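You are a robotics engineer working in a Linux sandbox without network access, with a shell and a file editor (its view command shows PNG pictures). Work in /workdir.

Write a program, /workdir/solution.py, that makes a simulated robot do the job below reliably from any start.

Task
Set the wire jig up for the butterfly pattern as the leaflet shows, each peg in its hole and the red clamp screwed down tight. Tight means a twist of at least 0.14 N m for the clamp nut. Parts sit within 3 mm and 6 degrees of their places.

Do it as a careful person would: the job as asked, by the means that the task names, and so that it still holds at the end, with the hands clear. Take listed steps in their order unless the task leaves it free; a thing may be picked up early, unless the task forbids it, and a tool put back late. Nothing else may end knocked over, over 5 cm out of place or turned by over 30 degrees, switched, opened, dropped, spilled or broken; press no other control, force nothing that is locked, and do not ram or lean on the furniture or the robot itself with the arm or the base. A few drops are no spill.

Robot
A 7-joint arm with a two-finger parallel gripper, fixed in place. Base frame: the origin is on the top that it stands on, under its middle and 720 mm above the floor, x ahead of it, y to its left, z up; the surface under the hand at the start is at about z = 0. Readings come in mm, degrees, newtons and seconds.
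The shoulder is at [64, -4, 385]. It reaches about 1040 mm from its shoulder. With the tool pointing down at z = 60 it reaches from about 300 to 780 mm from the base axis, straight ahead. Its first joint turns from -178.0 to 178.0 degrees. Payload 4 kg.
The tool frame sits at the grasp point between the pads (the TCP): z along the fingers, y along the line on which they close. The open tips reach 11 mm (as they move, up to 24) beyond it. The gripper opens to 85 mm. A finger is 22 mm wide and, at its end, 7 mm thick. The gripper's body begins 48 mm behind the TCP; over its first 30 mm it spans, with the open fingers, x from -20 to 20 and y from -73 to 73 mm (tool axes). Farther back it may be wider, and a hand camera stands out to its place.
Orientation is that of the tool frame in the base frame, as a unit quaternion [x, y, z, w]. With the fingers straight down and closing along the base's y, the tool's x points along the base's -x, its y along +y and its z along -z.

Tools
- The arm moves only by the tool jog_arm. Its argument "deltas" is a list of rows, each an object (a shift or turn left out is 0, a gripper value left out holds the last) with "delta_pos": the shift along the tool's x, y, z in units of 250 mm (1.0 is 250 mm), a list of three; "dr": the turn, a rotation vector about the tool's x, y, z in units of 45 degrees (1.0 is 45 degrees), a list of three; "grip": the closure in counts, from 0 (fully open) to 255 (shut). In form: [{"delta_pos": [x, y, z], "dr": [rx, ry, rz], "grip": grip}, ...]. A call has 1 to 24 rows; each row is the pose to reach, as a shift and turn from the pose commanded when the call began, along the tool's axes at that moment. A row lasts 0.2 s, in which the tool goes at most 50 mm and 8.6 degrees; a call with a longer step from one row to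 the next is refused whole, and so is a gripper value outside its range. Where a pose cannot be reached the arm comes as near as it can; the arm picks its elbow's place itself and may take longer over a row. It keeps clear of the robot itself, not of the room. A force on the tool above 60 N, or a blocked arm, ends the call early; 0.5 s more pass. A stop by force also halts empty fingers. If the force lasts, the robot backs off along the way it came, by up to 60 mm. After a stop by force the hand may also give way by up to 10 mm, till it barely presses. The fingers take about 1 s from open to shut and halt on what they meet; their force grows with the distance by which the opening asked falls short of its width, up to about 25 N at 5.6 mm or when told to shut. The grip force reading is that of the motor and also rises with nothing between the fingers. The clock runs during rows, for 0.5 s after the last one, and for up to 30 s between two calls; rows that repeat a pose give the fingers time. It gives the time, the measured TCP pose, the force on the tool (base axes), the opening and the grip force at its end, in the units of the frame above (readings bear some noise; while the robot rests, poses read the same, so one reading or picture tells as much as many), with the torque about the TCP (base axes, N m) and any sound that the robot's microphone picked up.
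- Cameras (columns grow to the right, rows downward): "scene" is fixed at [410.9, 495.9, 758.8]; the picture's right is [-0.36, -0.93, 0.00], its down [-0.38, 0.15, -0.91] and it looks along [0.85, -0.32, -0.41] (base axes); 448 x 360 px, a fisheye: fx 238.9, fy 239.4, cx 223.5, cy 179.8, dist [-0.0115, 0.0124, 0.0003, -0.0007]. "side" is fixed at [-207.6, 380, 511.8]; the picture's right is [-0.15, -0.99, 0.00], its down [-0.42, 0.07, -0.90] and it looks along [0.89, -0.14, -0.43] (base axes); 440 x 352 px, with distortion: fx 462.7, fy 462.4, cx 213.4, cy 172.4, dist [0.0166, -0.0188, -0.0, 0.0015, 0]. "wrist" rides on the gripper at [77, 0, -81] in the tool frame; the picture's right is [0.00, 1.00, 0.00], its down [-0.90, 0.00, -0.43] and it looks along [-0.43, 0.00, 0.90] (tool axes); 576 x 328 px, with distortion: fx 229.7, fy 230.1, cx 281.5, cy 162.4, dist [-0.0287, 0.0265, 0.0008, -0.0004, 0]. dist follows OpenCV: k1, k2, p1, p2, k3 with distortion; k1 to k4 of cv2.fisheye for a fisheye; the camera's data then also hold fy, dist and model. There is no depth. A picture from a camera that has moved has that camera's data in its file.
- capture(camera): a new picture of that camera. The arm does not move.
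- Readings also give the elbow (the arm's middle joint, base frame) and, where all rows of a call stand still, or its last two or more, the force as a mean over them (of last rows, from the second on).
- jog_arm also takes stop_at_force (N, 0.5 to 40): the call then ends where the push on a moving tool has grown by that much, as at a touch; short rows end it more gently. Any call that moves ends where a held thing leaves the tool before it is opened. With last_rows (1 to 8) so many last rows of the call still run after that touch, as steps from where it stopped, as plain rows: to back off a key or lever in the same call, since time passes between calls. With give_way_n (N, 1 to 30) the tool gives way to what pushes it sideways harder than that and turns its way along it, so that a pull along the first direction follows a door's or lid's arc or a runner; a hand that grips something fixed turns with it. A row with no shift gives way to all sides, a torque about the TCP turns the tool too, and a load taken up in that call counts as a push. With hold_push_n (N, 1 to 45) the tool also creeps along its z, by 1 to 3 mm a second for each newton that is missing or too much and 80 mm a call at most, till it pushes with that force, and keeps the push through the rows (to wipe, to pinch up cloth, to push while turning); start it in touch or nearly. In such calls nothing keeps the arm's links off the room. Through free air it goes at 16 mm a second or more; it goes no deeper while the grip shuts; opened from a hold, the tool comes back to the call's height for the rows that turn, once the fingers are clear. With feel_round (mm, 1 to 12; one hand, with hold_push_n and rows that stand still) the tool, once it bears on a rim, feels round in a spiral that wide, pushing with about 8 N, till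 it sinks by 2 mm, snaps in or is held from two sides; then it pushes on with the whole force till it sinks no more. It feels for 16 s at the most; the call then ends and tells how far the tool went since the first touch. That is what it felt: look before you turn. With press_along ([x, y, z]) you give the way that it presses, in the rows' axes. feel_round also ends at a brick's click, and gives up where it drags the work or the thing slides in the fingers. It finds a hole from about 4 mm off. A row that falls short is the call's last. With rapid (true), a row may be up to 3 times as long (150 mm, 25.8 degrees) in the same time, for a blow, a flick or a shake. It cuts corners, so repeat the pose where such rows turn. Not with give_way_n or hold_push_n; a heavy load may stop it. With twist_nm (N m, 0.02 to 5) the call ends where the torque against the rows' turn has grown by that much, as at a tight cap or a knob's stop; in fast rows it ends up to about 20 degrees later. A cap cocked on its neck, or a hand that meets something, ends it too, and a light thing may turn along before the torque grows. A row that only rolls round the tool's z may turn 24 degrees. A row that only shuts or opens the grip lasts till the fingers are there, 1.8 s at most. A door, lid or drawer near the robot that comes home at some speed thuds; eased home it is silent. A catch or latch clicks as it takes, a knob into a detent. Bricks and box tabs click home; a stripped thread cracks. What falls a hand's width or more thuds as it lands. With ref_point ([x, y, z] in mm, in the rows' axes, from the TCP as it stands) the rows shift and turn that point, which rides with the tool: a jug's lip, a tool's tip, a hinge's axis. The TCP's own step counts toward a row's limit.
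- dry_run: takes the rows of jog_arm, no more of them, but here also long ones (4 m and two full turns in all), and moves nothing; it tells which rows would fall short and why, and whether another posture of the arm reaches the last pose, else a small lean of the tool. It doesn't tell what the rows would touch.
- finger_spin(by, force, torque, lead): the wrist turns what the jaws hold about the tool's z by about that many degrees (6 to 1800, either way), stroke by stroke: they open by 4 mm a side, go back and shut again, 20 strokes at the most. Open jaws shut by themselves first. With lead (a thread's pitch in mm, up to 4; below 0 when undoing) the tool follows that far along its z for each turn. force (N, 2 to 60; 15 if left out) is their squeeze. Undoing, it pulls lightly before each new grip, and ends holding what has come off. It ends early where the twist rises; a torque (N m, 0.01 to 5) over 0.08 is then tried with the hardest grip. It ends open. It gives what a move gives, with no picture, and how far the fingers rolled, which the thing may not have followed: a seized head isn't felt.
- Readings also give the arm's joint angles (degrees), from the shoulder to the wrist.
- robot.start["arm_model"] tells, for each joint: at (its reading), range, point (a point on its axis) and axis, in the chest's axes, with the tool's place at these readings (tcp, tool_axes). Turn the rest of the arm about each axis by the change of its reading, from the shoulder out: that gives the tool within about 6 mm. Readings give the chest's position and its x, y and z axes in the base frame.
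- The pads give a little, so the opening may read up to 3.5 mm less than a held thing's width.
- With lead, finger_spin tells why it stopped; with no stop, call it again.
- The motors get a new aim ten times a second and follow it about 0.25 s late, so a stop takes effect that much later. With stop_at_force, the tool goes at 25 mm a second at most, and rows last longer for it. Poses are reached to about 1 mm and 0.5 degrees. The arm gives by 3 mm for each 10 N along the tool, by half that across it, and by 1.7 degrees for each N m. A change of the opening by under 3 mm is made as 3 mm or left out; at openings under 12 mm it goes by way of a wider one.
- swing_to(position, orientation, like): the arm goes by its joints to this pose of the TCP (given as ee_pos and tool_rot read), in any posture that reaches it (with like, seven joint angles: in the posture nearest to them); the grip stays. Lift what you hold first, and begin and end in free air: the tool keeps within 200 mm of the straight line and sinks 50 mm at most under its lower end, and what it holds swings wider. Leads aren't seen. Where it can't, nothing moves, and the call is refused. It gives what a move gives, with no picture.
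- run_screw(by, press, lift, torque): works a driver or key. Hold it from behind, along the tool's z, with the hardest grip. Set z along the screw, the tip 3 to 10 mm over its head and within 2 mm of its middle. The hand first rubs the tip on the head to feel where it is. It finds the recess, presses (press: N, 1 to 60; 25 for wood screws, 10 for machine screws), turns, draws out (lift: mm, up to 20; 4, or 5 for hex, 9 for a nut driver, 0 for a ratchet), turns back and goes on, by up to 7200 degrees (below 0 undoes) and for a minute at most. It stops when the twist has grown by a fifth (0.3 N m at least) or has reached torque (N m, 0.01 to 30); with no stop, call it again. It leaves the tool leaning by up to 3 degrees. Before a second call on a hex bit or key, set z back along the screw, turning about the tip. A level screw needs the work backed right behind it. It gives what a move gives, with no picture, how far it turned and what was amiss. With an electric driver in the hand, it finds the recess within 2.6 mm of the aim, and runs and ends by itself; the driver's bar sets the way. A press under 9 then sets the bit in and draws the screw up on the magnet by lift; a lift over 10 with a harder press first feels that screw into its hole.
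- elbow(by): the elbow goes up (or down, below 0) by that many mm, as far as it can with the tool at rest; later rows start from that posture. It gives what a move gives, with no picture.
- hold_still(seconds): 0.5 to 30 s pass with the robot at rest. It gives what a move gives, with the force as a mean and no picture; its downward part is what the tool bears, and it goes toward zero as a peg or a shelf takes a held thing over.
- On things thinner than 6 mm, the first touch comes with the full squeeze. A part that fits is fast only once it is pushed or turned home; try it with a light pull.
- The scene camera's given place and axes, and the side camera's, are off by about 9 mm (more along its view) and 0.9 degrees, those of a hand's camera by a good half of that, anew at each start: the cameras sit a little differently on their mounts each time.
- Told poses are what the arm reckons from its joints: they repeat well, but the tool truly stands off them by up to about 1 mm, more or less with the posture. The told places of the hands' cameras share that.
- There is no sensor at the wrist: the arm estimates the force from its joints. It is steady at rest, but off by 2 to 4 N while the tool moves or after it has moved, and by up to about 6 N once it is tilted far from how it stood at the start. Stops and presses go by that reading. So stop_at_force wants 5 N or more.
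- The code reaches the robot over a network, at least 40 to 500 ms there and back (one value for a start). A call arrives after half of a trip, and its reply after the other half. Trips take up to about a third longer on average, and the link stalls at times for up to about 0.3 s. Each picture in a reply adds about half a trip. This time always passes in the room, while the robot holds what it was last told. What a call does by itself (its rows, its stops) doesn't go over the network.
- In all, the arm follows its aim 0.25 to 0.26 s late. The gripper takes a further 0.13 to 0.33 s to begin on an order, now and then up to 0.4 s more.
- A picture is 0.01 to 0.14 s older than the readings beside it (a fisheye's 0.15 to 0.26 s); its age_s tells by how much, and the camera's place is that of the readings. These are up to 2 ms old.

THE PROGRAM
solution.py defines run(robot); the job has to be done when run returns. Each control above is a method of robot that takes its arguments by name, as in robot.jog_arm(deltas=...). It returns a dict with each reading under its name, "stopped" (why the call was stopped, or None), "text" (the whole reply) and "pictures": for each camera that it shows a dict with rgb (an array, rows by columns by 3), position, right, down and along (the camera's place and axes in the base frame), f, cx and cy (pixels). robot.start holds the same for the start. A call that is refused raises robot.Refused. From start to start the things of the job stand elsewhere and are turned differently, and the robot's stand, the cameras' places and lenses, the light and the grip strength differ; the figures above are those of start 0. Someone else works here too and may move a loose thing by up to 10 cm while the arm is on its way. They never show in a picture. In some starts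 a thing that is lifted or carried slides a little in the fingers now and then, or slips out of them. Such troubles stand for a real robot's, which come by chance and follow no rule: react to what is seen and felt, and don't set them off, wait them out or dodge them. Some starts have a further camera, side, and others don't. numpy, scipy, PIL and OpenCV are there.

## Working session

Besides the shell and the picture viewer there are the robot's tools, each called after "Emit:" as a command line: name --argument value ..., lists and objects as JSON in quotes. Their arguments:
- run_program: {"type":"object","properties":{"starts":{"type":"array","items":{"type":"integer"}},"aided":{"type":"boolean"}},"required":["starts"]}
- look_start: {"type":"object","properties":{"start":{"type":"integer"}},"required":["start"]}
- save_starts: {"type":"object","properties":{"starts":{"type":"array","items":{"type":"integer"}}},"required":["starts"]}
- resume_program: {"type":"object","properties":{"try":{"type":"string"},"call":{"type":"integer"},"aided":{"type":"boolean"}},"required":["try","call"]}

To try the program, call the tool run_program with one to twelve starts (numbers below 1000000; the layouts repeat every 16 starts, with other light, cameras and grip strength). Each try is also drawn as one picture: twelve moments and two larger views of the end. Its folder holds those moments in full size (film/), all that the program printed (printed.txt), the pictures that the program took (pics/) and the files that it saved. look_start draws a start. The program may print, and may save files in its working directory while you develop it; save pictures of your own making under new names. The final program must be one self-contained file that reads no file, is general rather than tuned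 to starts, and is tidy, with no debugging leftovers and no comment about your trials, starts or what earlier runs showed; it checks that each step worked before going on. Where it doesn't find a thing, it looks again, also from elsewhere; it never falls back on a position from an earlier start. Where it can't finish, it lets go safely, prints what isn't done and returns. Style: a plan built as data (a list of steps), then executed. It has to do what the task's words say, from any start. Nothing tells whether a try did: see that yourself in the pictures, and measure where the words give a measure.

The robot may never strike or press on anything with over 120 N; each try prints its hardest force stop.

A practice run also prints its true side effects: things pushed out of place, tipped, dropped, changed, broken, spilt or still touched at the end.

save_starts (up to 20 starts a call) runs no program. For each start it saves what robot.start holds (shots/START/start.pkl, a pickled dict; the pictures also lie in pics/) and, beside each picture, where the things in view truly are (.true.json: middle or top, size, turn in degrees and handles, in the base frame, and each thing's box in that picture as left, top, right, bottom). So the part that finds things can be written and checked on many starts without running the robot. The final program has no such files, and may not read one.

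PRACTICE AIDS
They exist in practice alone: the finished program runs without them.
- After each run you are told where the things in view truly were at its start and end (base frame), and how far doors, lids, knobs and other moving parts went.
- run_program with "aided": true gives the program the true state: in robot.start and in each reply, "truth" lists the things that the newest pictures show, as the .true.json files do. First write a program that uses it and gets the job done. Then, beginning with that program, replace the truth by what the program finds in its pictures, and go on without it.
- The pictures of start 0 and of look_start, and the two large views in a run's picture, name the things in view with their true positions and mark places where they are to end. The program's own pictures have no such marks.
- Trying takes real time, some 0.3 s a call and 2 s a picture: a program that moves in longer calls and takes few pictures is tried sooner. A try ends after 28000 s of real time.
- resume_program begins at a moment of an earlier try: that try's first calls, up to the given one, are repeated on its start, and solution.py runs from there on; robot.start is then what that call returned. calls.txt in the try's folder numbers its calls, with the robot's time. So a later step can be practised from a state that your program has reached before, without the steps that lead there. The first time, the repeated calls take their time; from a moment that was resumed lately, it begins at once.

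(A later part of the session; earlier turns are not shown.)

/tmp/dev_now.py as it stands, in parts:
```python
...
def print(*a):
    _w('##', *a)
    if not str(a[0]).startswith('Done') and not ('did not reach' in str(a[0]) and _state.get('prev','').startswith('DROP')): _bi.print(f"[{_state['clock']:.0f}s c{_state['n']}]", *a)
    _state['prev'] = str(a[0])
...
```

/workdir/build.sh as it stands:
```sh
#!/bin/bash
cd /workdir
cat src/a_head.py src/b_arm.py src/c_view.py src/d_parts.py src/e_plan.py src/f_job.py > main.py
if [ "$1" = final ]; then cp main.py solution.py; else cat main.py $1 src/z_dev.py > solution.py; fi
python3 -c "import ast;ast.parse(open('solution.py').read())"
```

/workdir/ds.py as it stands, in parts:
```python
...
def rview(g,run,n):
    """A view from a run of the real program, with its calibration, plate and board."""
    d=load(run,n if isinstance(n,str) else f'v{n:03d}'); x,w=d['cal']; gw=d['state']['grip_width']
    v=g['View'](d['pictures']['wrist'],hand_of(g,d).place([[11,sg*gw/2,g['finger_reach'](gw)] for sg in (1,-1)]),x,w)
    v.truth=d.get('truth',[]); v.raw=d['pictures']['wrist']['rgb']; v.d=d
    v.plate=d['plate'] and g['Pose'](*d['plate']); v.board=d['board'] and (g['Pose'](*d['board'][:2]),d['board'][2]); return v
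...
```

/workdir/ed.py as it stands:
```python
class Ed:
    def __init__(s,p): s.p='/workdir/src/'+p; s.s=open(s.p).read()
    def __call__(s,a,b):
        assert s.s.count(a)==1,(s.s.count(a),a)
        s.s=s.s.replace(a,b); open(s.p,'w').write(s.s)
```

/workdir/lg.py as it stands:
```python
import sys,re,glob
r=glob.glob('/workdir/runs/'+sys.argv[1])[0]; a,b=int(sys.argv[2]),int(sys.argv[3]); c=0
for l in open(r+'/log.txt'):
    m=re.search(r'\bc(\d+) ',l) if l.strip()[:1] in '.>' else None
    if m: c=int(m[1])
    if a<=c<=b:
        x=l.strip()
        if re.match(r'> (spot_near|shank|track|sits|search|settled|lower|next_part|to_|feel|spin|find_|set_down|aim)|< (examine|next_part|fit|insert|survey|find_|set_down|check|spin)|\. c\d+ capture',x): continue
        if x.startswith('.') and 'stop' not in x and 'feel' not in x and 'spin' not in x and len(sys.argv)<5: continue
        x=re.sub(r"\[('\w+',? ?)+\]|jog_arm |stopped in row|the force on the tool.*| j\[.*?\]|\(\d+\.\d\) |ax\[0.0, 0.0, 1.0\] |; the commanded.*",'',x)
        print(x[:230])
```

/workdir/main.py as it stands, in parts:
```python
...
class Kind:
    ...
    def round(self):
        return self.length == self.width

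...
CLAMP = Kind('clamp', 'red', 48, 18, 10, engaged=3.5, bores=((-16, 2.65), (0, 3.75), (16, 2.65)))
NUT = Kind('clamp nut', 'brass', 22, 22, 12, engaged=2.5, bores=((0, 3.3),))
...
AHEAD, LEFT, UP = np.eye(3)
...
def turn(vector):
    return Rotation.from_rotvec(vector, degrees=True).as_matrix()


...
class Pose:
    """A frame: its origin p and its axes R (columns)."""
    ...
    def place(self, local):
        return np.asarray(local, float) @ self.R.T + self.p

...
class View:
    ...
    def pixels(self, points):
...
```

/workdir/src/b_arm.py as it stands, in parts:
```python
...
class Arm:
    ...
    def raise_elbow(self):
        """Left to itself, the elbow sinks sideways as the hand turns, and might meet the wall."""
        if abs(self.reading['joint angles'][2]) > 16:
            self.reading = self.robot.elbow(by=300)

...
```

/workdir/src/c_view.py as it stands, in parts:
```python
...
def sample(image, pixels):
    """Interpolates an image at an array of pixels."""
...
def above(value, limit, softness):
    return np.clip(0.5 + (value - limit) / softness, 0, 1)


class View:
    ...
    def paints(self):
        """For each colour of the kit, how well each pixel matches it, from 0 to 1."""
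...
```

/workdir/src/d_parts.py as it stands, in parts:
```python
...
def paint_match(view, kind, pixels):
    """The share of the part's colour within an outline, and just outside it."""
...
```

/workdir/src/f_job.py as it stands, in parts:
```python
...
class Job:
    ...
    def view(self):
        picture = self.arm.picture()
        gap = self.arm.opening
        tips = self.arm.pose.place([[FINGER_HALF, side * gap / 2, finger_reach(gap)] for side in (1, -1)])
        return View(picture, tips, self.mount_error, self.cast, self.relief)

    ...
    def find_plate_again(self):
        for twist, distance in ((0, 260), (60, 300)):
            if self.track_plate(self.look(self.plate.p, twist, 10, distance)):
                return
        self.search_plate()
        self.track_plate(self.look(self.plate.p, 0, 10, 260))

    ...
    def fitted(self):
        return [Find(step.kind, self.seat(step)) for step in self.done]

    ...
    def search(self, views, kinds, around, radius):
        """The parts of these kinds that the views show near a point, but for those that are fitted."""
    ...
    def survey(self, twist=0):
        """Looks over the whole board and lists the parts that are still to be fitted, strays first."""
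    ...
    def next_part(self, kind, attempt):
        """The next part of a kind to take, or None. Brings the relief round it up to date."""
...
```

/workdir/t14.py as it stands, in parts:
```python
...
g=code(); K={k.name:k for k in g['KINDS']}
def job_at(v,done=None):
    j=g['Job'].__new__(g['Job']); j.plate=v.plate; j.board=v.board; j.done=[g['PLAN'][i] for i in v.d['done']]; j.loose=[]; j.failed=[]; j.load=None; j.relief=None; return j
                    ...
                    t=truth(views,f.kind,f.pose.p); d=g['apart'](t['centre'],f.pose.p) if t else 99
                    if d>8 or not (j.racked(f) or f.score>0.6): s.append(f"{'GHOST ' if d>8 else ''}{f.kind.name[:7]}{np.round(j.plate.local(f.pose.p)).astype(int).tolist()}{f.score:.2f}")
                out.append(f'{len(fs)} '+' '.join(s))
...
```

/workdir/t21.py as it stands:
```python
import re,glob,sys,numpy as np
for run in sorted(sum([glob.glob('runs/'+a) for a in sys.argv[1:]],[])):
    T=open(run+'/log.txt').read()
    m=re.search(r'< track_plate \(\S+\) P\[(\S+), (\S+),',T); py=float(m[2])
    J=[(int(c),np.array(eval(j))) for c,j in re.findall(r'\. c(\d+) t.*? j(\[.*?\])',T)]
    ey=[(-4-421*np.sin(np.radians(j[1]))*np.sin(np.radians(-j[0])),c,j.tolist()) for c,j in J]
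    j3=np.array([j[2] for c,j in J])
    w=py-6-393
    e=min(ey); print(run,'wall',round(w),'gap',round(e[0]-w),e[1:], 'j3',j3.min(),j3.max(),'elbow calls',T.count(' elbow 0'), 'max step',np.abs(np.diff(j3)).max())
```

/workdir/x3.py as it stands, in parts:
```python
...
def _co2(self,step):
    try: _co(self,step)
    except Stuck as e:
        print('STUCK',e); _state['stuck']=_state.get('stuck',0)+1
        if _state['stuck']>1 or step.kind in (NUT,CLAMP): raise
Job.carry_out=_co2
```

View /tmp/a.png

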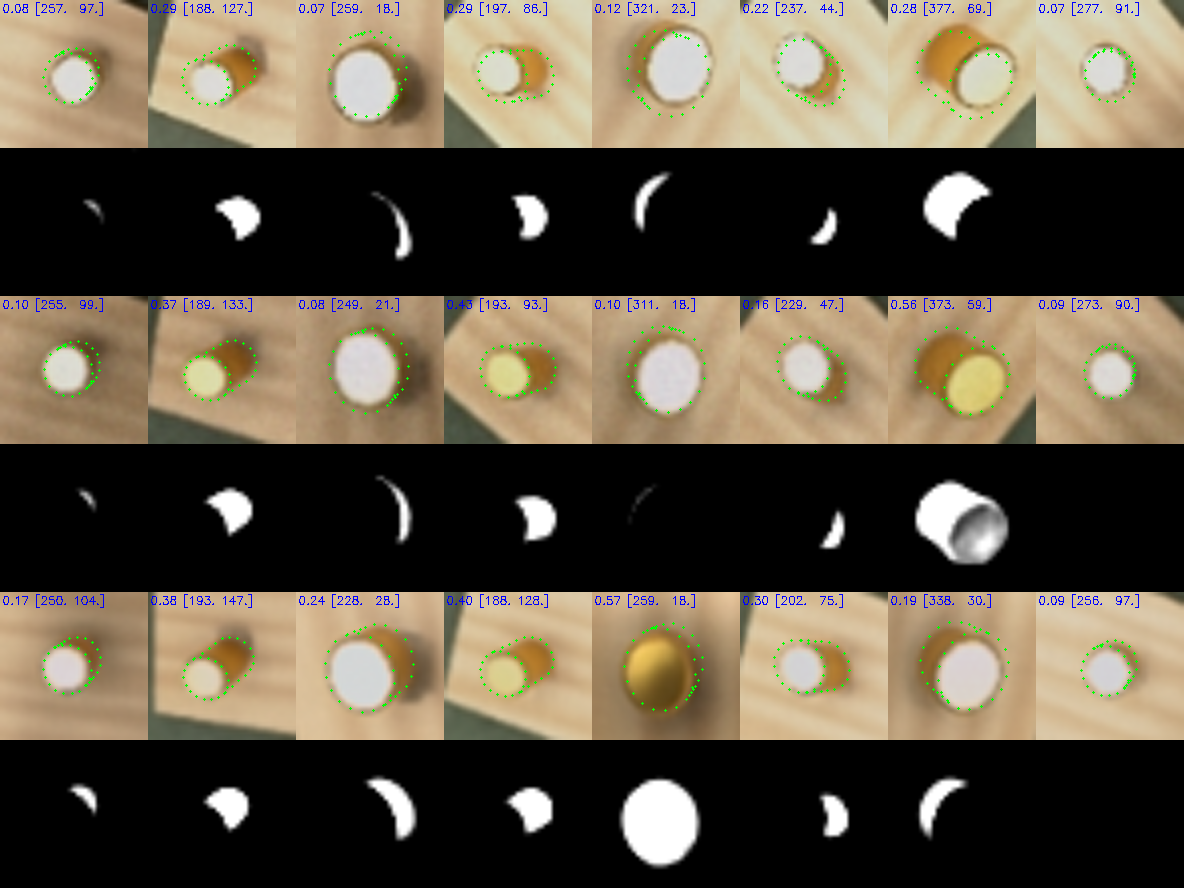

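```bash
cd /workdir && cat > t25.py <<'EOF'
from t14 import *
for tag in sys.argv[1:]:
  for run in sorted(glob.glob('runs/'+tag)):
    L=open(run+'/log.txt').read().split('\n')
    m=[m for m in (re.search(r'> search .*?\[(V.*?)\] \[(.*?)\] (\[.*?\]) (\S+)',l) for l in L) if m and m[4]!='150'][0]
    views=[rview(g,run,int(x.strip()[1:])) for x in m[1].split(',')]; j=job_at(views[-1]); out=[]
    for p,vi in (((229,39),2),((171,97),2),((171,97),3),((-229,97),0),((-229,97),5),((-171,97),0)):
        v=views[vi]; a,b=(g['sample'](v.raw.astype('f4'),v.pixels(j.plate.place(q))).astype(int) for q in ([*p,18],[p[0]-np.sign(p[0])*(1 if abs(p[0])>200 else -1)*25,p[1]-25,-2]))
        out.append('/'.join(map(str,a))+' w'+'/'.join(map(str,b)))
    print(run[9:],' | '.join(out))
EOF
python3 t25.py '017*' '018*' '019*' '021*' '022*'
```

```text
start3 250/249/246 w211/174/135 | 252/250/244 w246/218/174 | 229/226/224 w172/137/97 | 254/253/232 w255/250/215 | 232/231/228 w235/221/178 | 253/252/249 w255/250/216
start4 254/253/229 w205/161/121 | 255/250/200 w243/191/144 | 254/249/235 w213/163/118 | 254/254/171 w255/232/180 | 254/217/116 w211/168/124 | 254/255/247 w254/230/179
start6 254/255/204 w164/141/111 | 254/247/156 w190/163/129 | 248/242/240 w167/141/108 | 255/245/137 w236/209/169 | 242/211/105 w178/156/121 | 255/255/222 w234/207/166
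start7 228/238/242 w181/167/132 | 228/238/213 w211/197/156 | 251/255/254 w219/199/152 | 237/247/174 w237/237/198 | 123/106/44 w184/170/130 | 238/248/251 w235/236/199
start8 252/254/207 w189/161/119 | 252/253/189 w220/190/140 | 255/255/240 w186/155/108 | 254/254/167 w253/231/174 | 242/222/118 w205/179/131 | 254/254/242 w254/230/175
start9 239/243/233 w174/152/120 | 242/246/197 w206/181/143 | 231/236/238 w182/157/121 | 254/254/175 w249/232/188 | 235/213/109 w191/169/132 | 254/254/254 w249/231/188
start10 254/253/229 w202/163/120 | 254/255/209 w234/191/144 | 254/248/241 w197/157/112 | 254/254/185 w255/243/186 | 244/210/105 w207/172/126 | 254/254/254 w254/240/186
start11 254/255/254 w201/167/125 | 255/255/218 w238/200/151 | 254/254/254 w209/170/124 | 255/253/164 w254/228/177 | 254/254/156 w220/186/139 | 254/254/254 w254/230/179
start12 254/254/254 w196/167/126 | 254/254/219 w239/208/159 | 254/254/254 w220/186/138 | 254/254/183 w255/249/198 | 255/255/181 w246/215/163 | 255/254/255 w254/246/197
start14 249/249/184 w173/142/106 | 251/249/171 w200/166/127 | 242/242/244 w187/155/114 | 236/232/154 w218/189/146 | 237/205/103 w197/165/122 | 233/234/195 w218/189/147
start33 254/255/230 w169/151/117 | 255/255/183 w205/184/146 | 255/255/255 w189/164/122 | 254/254/142 w249/228/184 | 254/254/213 w226/208/164 | 254/254/254 w247/227/182
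start37 255/254/254 w180/163/125 | 255/255/221 w213/192/152 | 246/255/212 w149/125/87 | 252/255/179 w236/225/181 | 237/245/169 w208/191/150 | 242/251/249 w236/224/182
start16 229/226/224 w171/148/118 | 233/228/214 w218/192/155 | 217/214/214 w185/159/120 | 228/224/163 w223/209/174 | 226/220/141 w209/186/148 | 224/221/221 w222/210/174
start17 253/254/253 w216/184/150 | 255/255/247 w254/223/183 | 254/254/254 w213/180/138 | 255/255/196 w254/254/228 | 255/254/189 w255/235/191 | 255/251/251 w255/252/227
start18 253/253/237 w178/150/106 | 253/254/187 w214/178/132 | 226/221/214 w146/117/77 | 254/250/162 w239/209/158 | 236/233/228 w211/181/133 | 252/251/240 w239/210/157
start19 254/254/254 w177/149/114 | 254/254/232 w223/189/151 | 255/255/255 w174/142/101 | 254/255/220 w254/253/208 | 250/247/248 w232/206/163 | 253/253/253 w254/248/202
```

```bash
cd /workdir && python3 - <<'EOF'
from ed import Ed
e=Ed('c_view.py')
e("        self.glare = above(raw.min(axis=2), 238, 25)\n","        self.glare = above(raw.min(axis=2), 238, 25)\n        self.sheen = above(raw[..., :2].min(axis=2), 212, 24)\n")
e=Ed('d_parts.py')
e('''    """The share of the part's colour within an outline, and just outside it."""''','''    """The share of the part's colour within an outline and just outside it, and of sheen that may veil it."""''')
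e('''    return (sample(view.paints[kind.paint], points).mean(axis=1) for points in (inner, rim + 2.5 * ways))''','''    inside, outside = (sample(view.paints[kind.paint], points).mean(axis=1) for points in (inner, rim + 2.5 * ways))
    return inside, outside, (kind.paint == 'brass') * sample(view.sheen, inner).mean(axis=1)''')
e("            inside, outside = paint_match(view, kind, pixels)","            inside, outside, sheen = paint_match(view, kind, pixels)")
e("np.minimum(0.4 + inside, 1)","np.minimum(0.4 + inside + sheen, 1)")
EOF
./build.sh; python3 t23.py '017*' '018*' '021*' '022*' | cut -c1-100
```

```text
017_start3 4 surveys 
    small peg (229, 39) 0.48 [0.   0.   0.22 0.65 0.58 0.  ] 
    small peg (-171, 39) 0.46 [0.18 0.   0.   0.   0.72 0.48] 
    small peg (171, 97) 0.39 [0.   0.   0.35 0.19 0.64 0.  ] 
    small peg (-229, 97) 0.33 [0.39 0.   0.   0.   0.   0.27] 
    small peg (-171, 97) 0.38 [0.31 0.   0.   0.   0.   0.45]
017_start4 1 surveys 
    small peg (171, 97) 0.46 [0.   0.   0.44 0.24 0.69 0.  ] 
    small peg (-171, 97) 0.41 [0.36 0.   0.   0.   0.   0.47]
017_start6 1 surveys 
    small peg (171, 97) 0.49 [0.   0.   0.54 0.23 0.71 0.  ] 
    small peg (-171, 97) 0.44 [0.39 0.   0.   0.   0.   0.5 ]
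017_start7 1 surveys 
    small peg (171, 97) 0.40 [0.   0.   0.41 0.35 0.12 0.  ] 
    small peg (229, 97) 0.50 [0.  0.  0.4 0.6 0.  0. ] 
    small peg (-171, 97) 0.47 [0.38 0.   0.   0.   0.71 0.31]
018_start8 3 surveys 
    small peg (171, 97) 0.45 [0.   0.   0.46 0.19 0.69 0.  ] 
    small peg (-171, 97) 0.40 [0.4  0.   0.   0.   0.   0.39]
018_start9 2 surveys 
    small peg (171, 97) 0.47 [0.   0.   0.47 0.22 0.73 0.  ] 
    small peg (-171, 97) 0.40 [0.38 0.   0.   0.   0.   0.43]
021_start33 1 surveys 
    small peg (-171, 97) 0.45 [0.35 0.   0.   0.   0.   0.55]
021_start37 2 surveys 
    small peg (-171, 39) 0.47 [0.21 0.12 0.   0.   0.69 0.59] 
    small peg (171, 97) 0.45 [0.   0.   0.38 0.3  0.67 0.  ] 
    small peg (-229, 97) 0.38 [0.47 0.   0.   0.   0.   0.28] 
    small peg (-171, 97) 0.41 [0.33 0.   0.   0.   0.   0.5 ]
022_start16 28 surveys 
    small peg (171, 97) 0.45 [0.   0.   0.39 0.26 0.69 0.  ] 
    small peg (-229, 97) 0.50 [0.47 0.   0.   0.   0.   0.53] 
    small peg (-171, 97) 0.38 [0.39 0.   0.   0.   0.   0.38]
022_start17 2 surveys 
    small peg (171, 97) 0.48 [0.   0.   0.46 0.29 0.7  0.  ] 
    small peg (-229, 97) 0.42 [0.46 0.   0.   0.   0.   0.38] 
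    small peg (-171, 97) 0.39 [0.37 0.   0.   0.   0.   0.41]
022_start18 29 surveys 
    small peg (171, 97) 0.44 [0.   0.   0.44 0.19 0.69 0.  ] 
    small peg (-229, 97) 0.35 [0.46 0.   0.   0.   0.   0.25] 
    small peg (-171, 97) 0.46 [0.3  0.   0.   0.   0.   0.61]
022_start19 2 surveys 
    small peg (171, 97) 0.42 [0.   0.   0.43 0.17 0.67 0.  ] 
    small peg (-229, 97) 0.36 [0.42 0.   0.   0.   0.   0.29] 
    small peg (-171, 97) 0.48 [0.3  0.   0.   0.   0.   0.67]
```

```bash
cd /workdir && python3 - <<'EOF'
from ed import Ed
e=Ed('d_parts.py')
e('''    @property
    def credible(self):
        return self.score > (0.27 if self.kind.paint == 'white' else 0.4)
''','''    @property
    def credible(self):
        return self.score > (0.27 if self.kind.paint == 'white' else 0.4)

    @property
    def worth_a_look(self):
        return self.score > (0.24 if self.kind.paint == 'white' else 0.3)
''')
e=Ed('f_job.py')
e("[find for find in finds if find.credible], self.fitted())","[find for find in finds if find.worth_a_look], self.fitted())")
e("            finds = self.search(views, rivals, point, 150)\n","            finds = [find for find in self.search(views, rivals, point, 150) if find.credible]\n")
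e("    def survey(self, twist=0):","    def survey(self):")
e("        self.find_plate_again()\n        middle =","        self.find_plate_again()\n        twist = next(self.survey_twists)\n        middle =")
e("            self.survey(twist=(0, 45, -45)[attempt % 3])","            self.survey()")
e("    def next_part(self, kind, attempt):","    def next_part(self, kind):")
e("        for attempt in range(14):\n            find = self.next_part(kind, attempt)","        for _ in range(ATTEMPTS):\n            find = self.next_part(kind)")
e("TOUCH = 7.0             # N\n","TOUCH = 7.0             # N\nATTEMPTS = 18           # at one part\n")
e("        self.overview = []\n","        self.overview, self.survey_twists = [], cycle((0, 45, -45))\n")
e=Ed('a_head.py')
e("import product, takewhile","import cycle, product, takewhile")
EOF
./build.sh; sed -i "s/if d>8 or not (j.racked(f) or f.score>0.6)/if (d>8 or not (j.racked(f) or f.score>0.6)) and (f.credible or m[4]!='150')/" t14.py;  (python3 t14.py 022_start18 022_start17 '019*' > /tmp/o1.txt 2>&1 & python3 t14.py 022_start19 022_start16 '018*' > /tmp/o2.txt 2>&1; wait); cat /tmp/o1.txt /tmp/o2.txt | grep -E " S |GHOST" | cut -c1-250
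```

```text
022_start18 V20, S 36.0s 14 
022_start18 V415 E 2.5s 5 GHOST small p[-181, -77, 20]0.44 small p[-108, 82, -10]0.44
022_start18 V448 S 6.8s 4 small p[-105, 82, -10]0.44
022_start18 V483 S 7.0s 3 small p[-105, 82, -10]0.44
022_start18 V497 S 8.0s 3 small p[-106, 82, -10]0.37
022_start18 V511 S 6.2s 3 small p[-105, 82, -10]0.41
022_start18 V805 S 1.2s 1 small p[-106, 82, -10]0.37
022_start18 V819 S 1.2s 1 small p[-105, 82, -10]0.40
022_start18 V833 S 1.2s 1 small p[-105, 82, -10]0.46
022_start17 V22, S 31.5s 15 GHOST large p[-198, 106, -2]0.26
022_start17 V45, E 5.6s 2 large p[80, -40, 10]0.47 GHOST large p[94, 73, 14]0.30
022_start17 V79, E 1.9s 2 GHOST large p[148, 74, 12]0.29
022_start17 V111 E 4.5s 2 GHOST large p[-243, 81, 8]0.29
022_start17 V387 S 5.7s 6 small p[255, -113, -10]0.56 GHOST clamp[214, -108, -7]0.31
019_start10 V21, S 30.7s 14 
019_start10 V321 E 0.9s 2 GHOST clamp n[-187, -88, 4]0.48
019_start11 V20, S 31.8s 14 
019_start11 V194 E 1.7s 4 GHOST small p[-212, -46, 20]0.40
019_start11 V360 S 6.8s 3 
019_start12 V21, S 26.7s 14 
019_start12 V293 S 5.7s 3 
019_start12 V307 S 8.0s 3 
019_start14 V21, S 29.0s 14 
022_start19 V21, S 29.2s 14 
022_start19 V60, E 1.3s 2 GHOST large p[141, 75, 12]0.28
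022_start19 V711 E 1.0s 2 GHOST small p[-54, 9, 6]0.42
022_start19 V734 E 1.0s 3 GHOST small p[-73, 18, 22]0.44
022_start19 V798 S 1.8s 2 small p[241, -61, -10]0.46
022_start16 V21, S 25.8s 15 GHOST clamp[216, -106, -7]0.30
022_start16 V67, S 25.8s 12 
022_start16 V81, S 28.3s 12 
022_start16 V95, S 25.1s 12 GHOST large p[262, -155, -2]0.26
022_start16 V668 S 17.1s 0 
022_start16 V682 S 15.6s 0 
022_start16 V696 S 15.3s 1 GHOST large p[-160, 103, -2]0.31
018_start8 V20, S 23.6s 14 
018_start8 V243 E 1.0s 3 GHOST clamp n[-188, -88, 4]0.53
018_start8 V264 S 4.9s 3 
018_start8 V278 S 10.8s 3 
018_start8 V301 E 1.2s 2 GHOST small p[-193, -79, 6]0.43
018_start9 V20, S 23.2s 14 
018_start9 V317 S 6.7s 3 
018_start9 V340 E 1.3s 2 GHOST clamp n[-202, -78, 4]0.62
018_start9 V395 E 0.7s 2 GHOST clamp n[-67, 30, 11]0.62
```

```bash
cd /workdir && cat > x4.py <<'EOF'
import random as _rnd
_seen=set(); _take=Job.take; _aim=Job.aim; _np=Job.next_part; _fit=Job.fit
def _r(self,tag): return _rnd.Random(str(self.robot.start['pictures']['wrist']['rgb'].sum())+tag)
def _off(rnd,most):
    a=rnd.uniform(0,6.28); d=rnd.uniform(10,most); return np.array([d*np.cos(a),d*np.sin(a),0])
def _fit2(self,step):
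    rnd=_r(self,'h'+str(step))
    if step not in _seen and (rnd.random()<0.3 or not step.kind.shank):
        hint=next((f for f in self.loose if f.kind==step.kind),None)
        if hint:
            o=_off(rnd,100); hint.pose=Pose(hint.pose.p+o,hint.pose.R); print('FAKE hint',step.kind.name,o.round())
    _seen.add(step)
    return _fit(self,step)
Job.fit=_fit2
def _aim2(self,step,held,axes):
    if ('a',step) not in _seen:
        _seen.add(('a',step)); rnd=_r(self,'a'+str(step))
        if rnd.random()<0.25 or step.action=='tighten':
            o=_off(rnd,70); t=rnd.uniform(-12,12)
            if rnd.random()<0.3: o,t=np.round(o/20)*20,0
            self.plate=Pose(self.plate.p+o,turn(t*UP)@self.plate.R); self.surveyed=self.plate; print('FAKE plate',step,o.round(),round(t))
    return _aim(self,step,held,axes)
Job.aim=_aim2
EOF
./build.sh x4.py
```

```text
(no output)
```

Emit:
run_program --starts '[20,22,35]' --aided true

```text
start 20: the program ran to its end; ended at 1092 s after 513 calls; force stops 0; side effects: none; picture: runs/023_start20/film.png
truly, at the start (base frame, mm): large peg middle [705.0, 140.0, 42.0], turned -180.0 degrees; large peg middle [305.0, 140.0, 42.0], turned -180.0 degrees; medium peg middle [763.0, 140.0, 42.0], turned -180.0 degrees; medium peg middle [363.0, 140.0, 42.0], turned -180.0 degrees; medium peg middle [705.0, 198.0, 42.0], turned -180.0 degrees; medium peg middle [305.0, 198.0, 42.0], turned -180.0 degrees; small peg middle [763.0, 198.0, 42.0], turned 180.0 degrees; small peg middle [363.0, 198.0, 42.0], turned 180.0 degrees; small peg middle [705.0, 256.0, 42.0], turned 180.0 degrees; small peg middle [305.0, 256.0, 42.0], turned 180.0 degrees; small peg middle [763.0, 256.0, 42.0], turned 180.0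 degrees; small peg middle [363.0, 256.0, 42.0], turned 180.0 degrees; wire clamp middle [734.0, 68.0, 34.0], turned 180.0 degrees; clamp nut middle [334.0, 68.0, 34.0], turned 180.0 degrees; wire jig leaflet middle [500.0, -111.0, 133.0], turned 180.0 degrees; wire jig plate middle [534.0, 173.0, 43.0], turned 180.0 degrees
truly, at the end (base frame, mm): large peg middle [594.0, 129.0, 44.0], turned -180.0 degrees; large peg middle [474.0, 129.0, 44.0], turned 165.0 degrees; medium peg middle [574.0, 209.0, 44.0], turned 180.0 degrees; medium peg middle [534.0, 149.0, 44.0], turned 167.0 degrees; medium peg middle [534.0, 189.0, 44.0], turned -180.0 degrees; medium peg middle [494.0, 209.0, 44.0], turned 164.0 degrees; small peg middle [574.0, 169.0, 44.0], turned -166.0 degrees; small peg middle [514.0, 109.0, 44.0], turned 171.0 degrees; small peg middle [554.0, 109.0, 44.0], turned -178.0 degrees; small peg middle [454.0, 169.0, 44.0], turned 164.0 degrees; small peg middle [614.0, 169.0, 44.0], turned 177.0 degrees; small peg middle [494.0, 169.0, 44.0], turned 149.0 degrees; wire clamp middle [534.0, 240.0, 45.0], turned 180.0 degrees; clamp nut middle [534.0, 240.0, 56.0], turned -177.0 degrees; wire jig plate middle [534.0, 173.0, 43.0], turned 180.0 degrees; wire jig project board middle [534.0, 153.0, 19.0], turned 180.0 degrees
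[131s c68] FAKE hint large peg [ 15. -45.   0.]
[134s c70] The large peg did not come up in the hand.
[340s c182] FAKE plate fit the small peg at (80, 10) [14. 19.  0.] 3
[412s c221] FAKE plate fit the small peg at (40, 10) [20. -0.  0.] 0
[448s c244] The small peg does not sit in its place.
[537s c296] FAKE plate fit the small peg at (20, -50) [ 42. -34.   0.] -2
[564s c312] FAKE hint small peg [34. -4.  0.]
[602s c334] FAKE plate fit the small peg at (-20, -50) [  4. -50.   0.] -6
[625s c349] FAKE hint small peg [-35.  -6.   0.]
[717s c402] FAKE hint clamp [ 11. -75.   0.]
[790s c444] FAKE hint clamp nut [ 32. -27.   0.]
[837s c473] FAKE plate tighten the clamp nut at (0, 81) [20. 20.  0.] 0
[1092s c513] The butterfly pattern is set up and the clamp is tight.
felt 3

start 22: the program ran to its end; ended at 976 s after 480 calls; force stops 0; side effects: none; picture: runs/023_start22/film.png
truly, at the start (base frame, mm): large peg middle [705.0, 140.0, 42.0], turned -180.0 degrees; large peg middle [305.0, 140.0, 42.0], turned -180.0 degrees; medium peg middle [763.0, 140.0, 42.0], turned -180.0 degrees; medium peg middle [363.0, 140.0, 42.0], turned -180.0 degrees; medium peg middle [705.0, 198.0, 42.0], turned -180.0 degrees; medium peg middle [305.0, 198.0, 42.0], turned -180.0 degrees; small peg middle [763.0, 198.0, 42.0], turned 180.0 degrees; small peg middle [363.0, 198.0, 42.0], turned 180.0 degrees; small peg middle [705.0, 256.0, 42.0], turned 180.0 degrees; small peg middle [305.0, 256.0, 42.0], turned 180.0 degrees; small peg middle [763.0, 256.0, 42.0], turned 180.0 degrees; small peg middle [363.0, 256.0, 42.0], turned 180.0 degrees; wire clamp middle [734.0, 68.0, 34.0], turned 180.0 degrees; clamp nut middle [334.0, 68.0, 34.0], turned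 180.0 degrees; wire jig plate middle [534.0, 173.0, 43.0], turned 180.0 degrees; wire jig project board middle [534.0, 153.0, 19.0], turned 180.0 degrees
truly, at the end (base frame, mm): large peg middle [594.0, 129.0, 44.0], turned -179.0 degrees; large peg middle [474.0, 129.0, 44.0], turned 165.0 degrees; medium peg middle [574.0, 209.0, 44.0], turned -180.0 degrees; medium peg middle [534.0, 149.0, 44.0], turned 166.0 degrees; medium peg middle [534.0, 189.0, 44.0], turned -180.0 degrees; medium peg middle [494.0, 209.0, 44.0], turned 177.0 degrees; small peg middle [574.0, 169.0, 44.0], turned -180.0 degrees; small peg middle [514.0, 109.0, 44.0], turned 165.0 degrees; small peg middle [554.0, 109.0, 44.0], turned -178.0 degrees; small peg middle [454.0, 169.0, 44.0], turned 165.0 degrees; small peg middle [614.0, 169.0, 44.0], turned -179.0 degrees; small peg middle [494.0, 169.0, 44.0], turned 150.0 degrees; wire clamp middle [534.0, 241.0, 45.0], turned -180.0 degrees; clamp nut middle [534.0, 240.0, 56.0], turned -179.0 degrees; wire jig plate middle [534.0, 173.0, 43.0], turned -180.0 degrees; wire jig project board middle [534.0, 153.0, 19.0], turned 180.0 degrees
[179s c101] FAKE hint medium peg [14. -1.  0.]
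[182s c103] The medium peg did not come up in the hand.
[265s c157] FAKE plate fit the medium peg at (-40, 50) [-33.   8.   0.] -12
[285s c171] FAKE hint small peg [-0. 63.  0.]
[332s c195] FAKE plate fit the small peg at (80, 10) [ 11. -15.   0.] -1
[354s c210] FAKE hint small peg [54. 63.  0.]
[412s c244] FAKE hint small peg [55. 15.  0.]
[415s c246] The small peg did not come up in the hand.
[443s c264] FAKE plate fit the small peg at (20, -50) [41. 51.  0.] -2
[502s c301] FAKE plate fit the small peg at (-20, -50) [-20.  20.   0.] 0
[594s c357] FAKE plate fit the small peg at (-80, 10) [ 0. -0.  0.] 0
[610s c368] FAKE hint clamp [17. 88.  0.]
[681s c411] FAKE hint clamp nut [32. 18.  0.]
[726s c440] FAKE plate tighten the clamp nut at (0, 81) [ 37. -35.   0.] 3
[976s c480] The butterfly pattern is set up and the clamp is tight.
felt 1

start 35: the program ran to its end; ended at 1058 s after 468 calls; force stops 0; side effects: none; picture: runs/023_start35/film.png
truly, at the start (base frame, mm): large peg middle [655.0, 240.0, 42.0], turned -180.0 degrees; large peg middle [255.0, 240.0, 42.0], turned -180.0 degrees; medium peg middle [713.0, 240.0, 42.0], turned -180.0 degrees; medium peg middle [313.0, 240.0, 42.0], turned -180.0 degrees; medium peg middle [655.0, 298.0, 42.0], turned -180.0 degrees; medium peg middle [255.0, 298.0, 42.0], turned -180.0 degrees; small peg middle [713.0, 298.0, 42.0], turned 180.0 degrees; small peg middle [313.0, 298.0, 42.0], turned 180.0 degrees; small peg middle [655.0, 356.0, 42.0], turned 180.0 degrees; small peg middle [255.0, 356.0, 42.0], turned 180.0 degrees; small peg middle [713.0, 356.0, 42.0], turned 180.0 degrees; small peg middle [313.0, 356.0, 42.0], turned 180.0 degrees; wire clamp middle [684.0, 168.0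, 34.0], turned 180.0 degrees; clamp nut middle [284.0, 168.0, 34.0], turned 180.0 degrees; wire jig plate middle [484.0, 273.0, 43.0], turned 180.0 degrees; wire jig project board middle [484.0, 253.0, 19.0], turned 180.0 degrees
truly, at the end (base frame, mm): large peg middle [544.0, 229.0, 44.0], turned -165.0 degrees; large peg middle [424.0, 229.0, 44.0], turned 165.0 degrees; medium peg middle [524.0, 310.0, 44.0], turned -165.0 degrees; medium peg middle [484.0, 250.0, 44.0], turned 180.0 degrees; medium peg middle [484.0, 290.0, 44.0], turned -180.0 degrees; medium peg middle [444.0, 310.0, 44.0], turned 165.0 degrees; small peg middle [524.0, 270.0, 44.0], turned 179.0 degrees; small peg middle [464.0, 210.0, 44.0], turned 156.0 degrees; small peg middle [504.0, 209.0, 44.0], turned -180.0 degrees; small peg middle [404.0, 270.0, 44.0], turned 166.0 degrees; small peg middle [564.0, 270.0, 44.0], turned 179.0 degrees; small peg middle [444.0, 270.0, 44.0], turned 150.0 degrees; wire clamp middle [485.0, 341.0, 45.0], turned 180.0 degrees; clamp nut middle [484.0, 340.0, 56.0], turned 178.0 degrees; wire jig plate middle [484.0, 273.0, 43.0], turned -180.0 degrees; wire jig project board middle [484.0, 253.0, 19.0], turned 180.0 degrees
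[129s c64] FAKE hint large peg [-42. -41.   0.]
[136s c68] The large peg did not come up in the hand.
[228s c121] FAKE plate fit the medium peg at (0, 30) [-20.  -0.   0.] 0
[304s c161] FAKE plate fit the medium peg at (0, -10) [-20.  60.   0.] 0
[432s c225] FAKE hint small peg [ 21. -20.   0.]
[435s c227] The small peg did not come up in the hand.
[486s c258] FAKE hint small peg [15. 94.  0.]
[490s c260] The small peg did not come up in the hand.
[555s c298] FAKE plate fit the small peg at (-20, -50) [-24.  40.   0.] 9
[682s c363] FAKE hint clamp [-53.  30.   0.]
[756s c405] FAKE hint clamp nut [-22.   6.   0.]
[806s c434] FAKE plate tighten the clamp nut at (0, 81) [-59.   2.   0.] 9
[1058s c468] The butterfly pattern is set up and the clamp is tight.
felt 2
```

```bash
cd /workdir; python3 t21.py '023*'; python3 lg.py 023_start20 219 262 | cut -c1-200; grep -E "^ *\. c" runs/023_start22/log.txt | sed -n 1,45p | cut -c1-130
```

```text
runs/023_start20 wall -240 gap 174 (31, [-14, 38, -23, 114, -11, 20, 70]) j3 -31 48 elbow calls 24 max step 39
runs/023_start22 wall -240 gap 159 (30, [-17, 39, -27, 113, -2, 20, 61]) j3 -34 44 elbow calls 20 max step 43
runs/023_start35 wall -140 gap 145 (28, [2, 38, -30, 114, 24, 22, 15]) j3 -30 42 elbow calls 18 max step 43
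< take True
> insert t412 c221  fit the small peg at (40, 10) P[572.8, 168.3, 66.5]h14.6
## FAKE plate fit the small peg at (40, 10) [20. -0.  0.] 0
< track_plate P[553.9, 159.1, 39.8]h-0.3
< aim P[592.9, 168.6, 66.7]h14.7
. c224 t419.5 15  [592.4, 168.3, 64.7] F[-2.0, 0.6, 4.5] w12.0 g23.1
< lower -2.01
> check t422 c226  fit the small peg at (40, 10)
< track_plate P[533.7, 159.8, 39.2]h-0.3
< track_plate P[534.1, 159.4, 39.8]h-0.3
< spot_near <small peg [574.2, 169.2, 49.3] s0.00>
< spot_near <small peg [574.2, 169.2, 61.3] s0.00>
> stands_on_head t430 c232 [V229, V232] small peg P[574.2, 169.2, 49.3]h-0.3
< stands_on_head False
< sits False
< track_plate P[533.9, 159.3, 39.3]h-0.3
< track_plate P[533.8, 159.8, 39.1]h-0.3
< track_plate P[533.8, 159.5, 39.3]h-0.3
< spot_near <small peg [573.9, 169.3, 49.3] s0.00>
< spot_near <small peg [573.9, 169.3, 61.3] s0.00>
> stands_on_head t448 c244 [V235, V241, V244] small peg P[573.9, 169.3, 49.3]h-0.3
< stands_on_head False
< sits False
## The small peg does not sit in its place.
> survey t448 c244
< track_plate P[533.7, 159.1, 39.2]h-0.3
< search [<clamp [733.3, 67.7, 32.3] s0.80>, <clamp nut [333.3, 68.1, 33.3] s0.73>, <small peg [304.6, 256.5, 47.3] s0.65>, <small peg [363.0, 198.0, 47.3] s0.65>, <small peg [705.6, 255.9, 45.3] s0.6
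> examine t469 c260  small peg [594.17, 169.56, 49.3]
. c1 t1.3 jog_arm 1 [] [473.6, 266.7, 360.4] F[0.0, 0.1, 0.1] w85.1 g0.1 j[22, 28, -17, 79, 8, 74, 140]  
. c2 t2.2 elbow 0 ['by'] [473.6, 266.6, 360.4] F[-0.2, -0.1, 0.2] w85.1 g0.0 j[22, 28, -17, 79, 8, 74, 140]  
. c3 t4.1 jog_arm 6 [] [474.9, 243.6, 354.6] F[-0.9, -0.4, 0.8] w85.1 g0.0 j[26, 25, -7, 85, 5, 69, 99]  
. c4 t5.9 jog_arm 6 [] [476.1, 221.5, 348.7] F[-1.9, 0.4, 1.4] w85.1 g0.1 j[31, 22, 2, 90, 2, 64, 56]  
. c5 t7.7 jog_arm 6 [] [477.7, 198.9, 344.1] F[-0.9, 0.3, -0.6] w85.1 g0.0 j[38, 19, 15, 96, -2, 58, 15]  
. c6 t9.8 jog_arm 7 [] [479.9, 180.1, 340.0] F[-1.2, 0.3, 0.7] w85.1 g0.1 j[43, 18, 23, 100, -4, 54, -20]  
. c7 capture
. c8 t11.9 jog_arm 6 [] [515.6, 156.9, 192.6] F[-0.6, -1.0, 0.3] w85.1 g0.1 j[32, 33, 16, 108, -11, 31, -7]  
. c9 capture
. c10 t13.1 elbow 0 ['by'] [515.6, 157.0, 192.7] F[-0.8, -0.8, 0.3] w85.1 g0.1 j[32, 33, 16, 108, -11, 31, -7]  
. c11 t14.9 jog_arm 6 [] [528.0, 149.9, 170.3] F[-1.2, 0.0, 0.8] w85.1 g0.1 j[20, 39, 3, 100, -1, 38, 31]  
. c12 t16.8 jog_arm 6 [] [537.8, 150.2, 156.8] F[-1.2, 0.1, 1.1] w85.1 g0.2 j[13, 43, -7, 94, 6, 43, 56]  
. c13 capture
. c14 t19.1 jog_arm 7 [] [560.9, 156.7, 166.7] F[-0.5, 0.0, 0.4] w85.1 g0.1 j[18, 53, 5, 70, -6, 71, 18]  
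. c15 t20.9 jog_arm 6 [] [585.2, 165.2, 176.0] F[0.7, 1.3, 1.7] w85.1 g0.1 j[19, 61, 10, 53, -12, 87, -6]  
. c16 capture
. c17 t23.1 jog_arm 6 [] [554.3, 162.0, 163.1] F[-0.5, 0.0, 2.6] w85.1 g0.0 j[29, 52, 23, 76, -21, 68, -45]  
. c18 t24.2 elbow 0 ['by'] [554.8, 161.8, 162.0] F[-0.5, 0.5, 2.4] w85.1 g0.1 j[26, 51, 17, 76, -16, 67, -48]  
. c19 t26.5 jog_arm 8 [] [537.7, 167.4, 155.0] F[-0.5, 0.0, 1.9] w85.1 g0.0 j[36, 45, 28, 94, -27, 48, -83]  
. c20 capture
. c21 t27.9 elbow 0 ['by'] [537.9, 167.5, 155.1] F[-0.7, -0.4, 1.9] w85.1 g0.0 j[33, 44, 22, 94, -22, 46, -88]  
. c22 t29.5 jog_arm 5 [] [531.0, 203.1, 166.1] F[-1.4, 0.4, 1.8] w85.1 g0.0 j[52, 53, 34, 82, -10, 60, -109]  
. c23 capture
. c24 t31.2 elbow 0 ['by'] [531.1, 203.3, 166.4] F[-1.6, 0.5, 1.7] w85.1 g0.0 j[43, 50, 18, 81, 5, 60, -120]  
. c25 t33.2 jog_arm 6 [] [472.7, 195.8, 153.1] F[0.9, 1.1, 1.6] w85.1 g0.1 j[27, 44, -1, 92, 6, 53, -77]  
. c26 t35.2 jog_arm 7 [] [449.7, 189.2, 152.8] F[0.2, -0.7, 1.0] w85.1 g0.0 j[6, 42, -21, 102, 8, 43, -30]  
. c27 t36.4 elbow 0 ['by'] [449.6, 189.3, 152.6] F[0.2, -0.8, 1.6] w85.1 g0.1 j[10, 41, -14, 102, 1, 43, -24]  
. c28 t38.6 jog_arm 8 [] [481.1, 152.9, 161.7] F[-0.6, 0.0, -0.1] w85.1 g0.0 j[-14, 42, -34, 110, 12, 29, 21]  
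. c29 t40.4 elbow 0 ['by'] [480.9, 152.9, 161.7] F[-0.5, -0.3, 1.1] w85.1 g0.0 j[-4, 38, -19, 111, -10, 28, 41]  
. c30 t42.3 jog_arm 6 [] [511.6, 110.1, 167.2] F[-0.8, 0.4, 0.4] w85.1 g0.0 j[-17, 39, -27, 113, -2, 20, 61]  
. c31 capture
    . c32 t44.0 elbow 0 ['by'] [511.7, 110.6, 167.5] F[-1.0, 0.2, -0.2] w85.1 g0.1 j[-11, 37, -19, 114, -18, 21, 76]  
    . c33 t46.4 jog_arm 9 [] [518.2, 153.0, 203.7] F[-0.6, 0.1, 0.7] w85.1 g0.1 j[30, 32, 16, 107, -16, 32, 14]  
    . c34 capture
  . c35 t48.7 jog_arm 7 [] [331.9, 156.5, 203.8] F[-0.6, 0.2, 0.9] w85.1 g0.1 j[40, 18, 13, 132, -10, 25, 12]  
  . c36 capture
  . c37 t51.0 jog_arm 7 [] [532.0, 156.7, 204.0] F[-1.1, -0.4, 1.1] w85.1 g0.1 j[29, 36, 17, 99, -14, 43, 13]  
  . c38 capture
  . c39 t53.3 jog_arm 7 [] [730.7, 156.5, 204.3] F[-1.8, -0.5, 0.2] w85.1 g0.1 j[19, 59, 18, 48, -17, 70, 8]  
  . c40 capture
  . c41 t54.4 elbow 0 ['by'] [730.9, 156.4, 204.6] F[-1.7, -0.5, 0.2] w85.1 g0.2 j[19, 59, 18, 48, -17, 70, 8]  
  . c42 t56.3 jog_arm 6 [] [729.5, 165.1, 185.8] F[-0.9, -0.2, 0.9] w85.1 g0.0 j[18, 65, 11, 38, -7, 77, 47]  
  . c43 t58.1 jog_arm 6 [] [736.2, 171.4, 174.5] F[-1.0, -1.3, 1.1] w85.1 g0.0 j[18, 70, 7, 29, -2, 83, 73]  
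  . c44 capture
  . c45 t60.6 jog_arm 8 [] [534.0, 184.3, 172.2] F[-0.5, -0.4, 0.1] w85.1 g0.1 j[32, 44, 10, 88, 3, 51, 66]  
```

```bash
cd /workdir && python3 - <<'EOF'
from ed import Ed
e=Ed('b_arm.py')
e("[2]) > 16:","[2]) > 20:")
s=open('x3.py').read()
s=s.replace("if _state['stuck']>1 or step.kind in (NUT,CLAMP): raise","raise")
open('x3.py','w').write(s)
EOF
./build.sh x3.py
```

```text
(no output)
```

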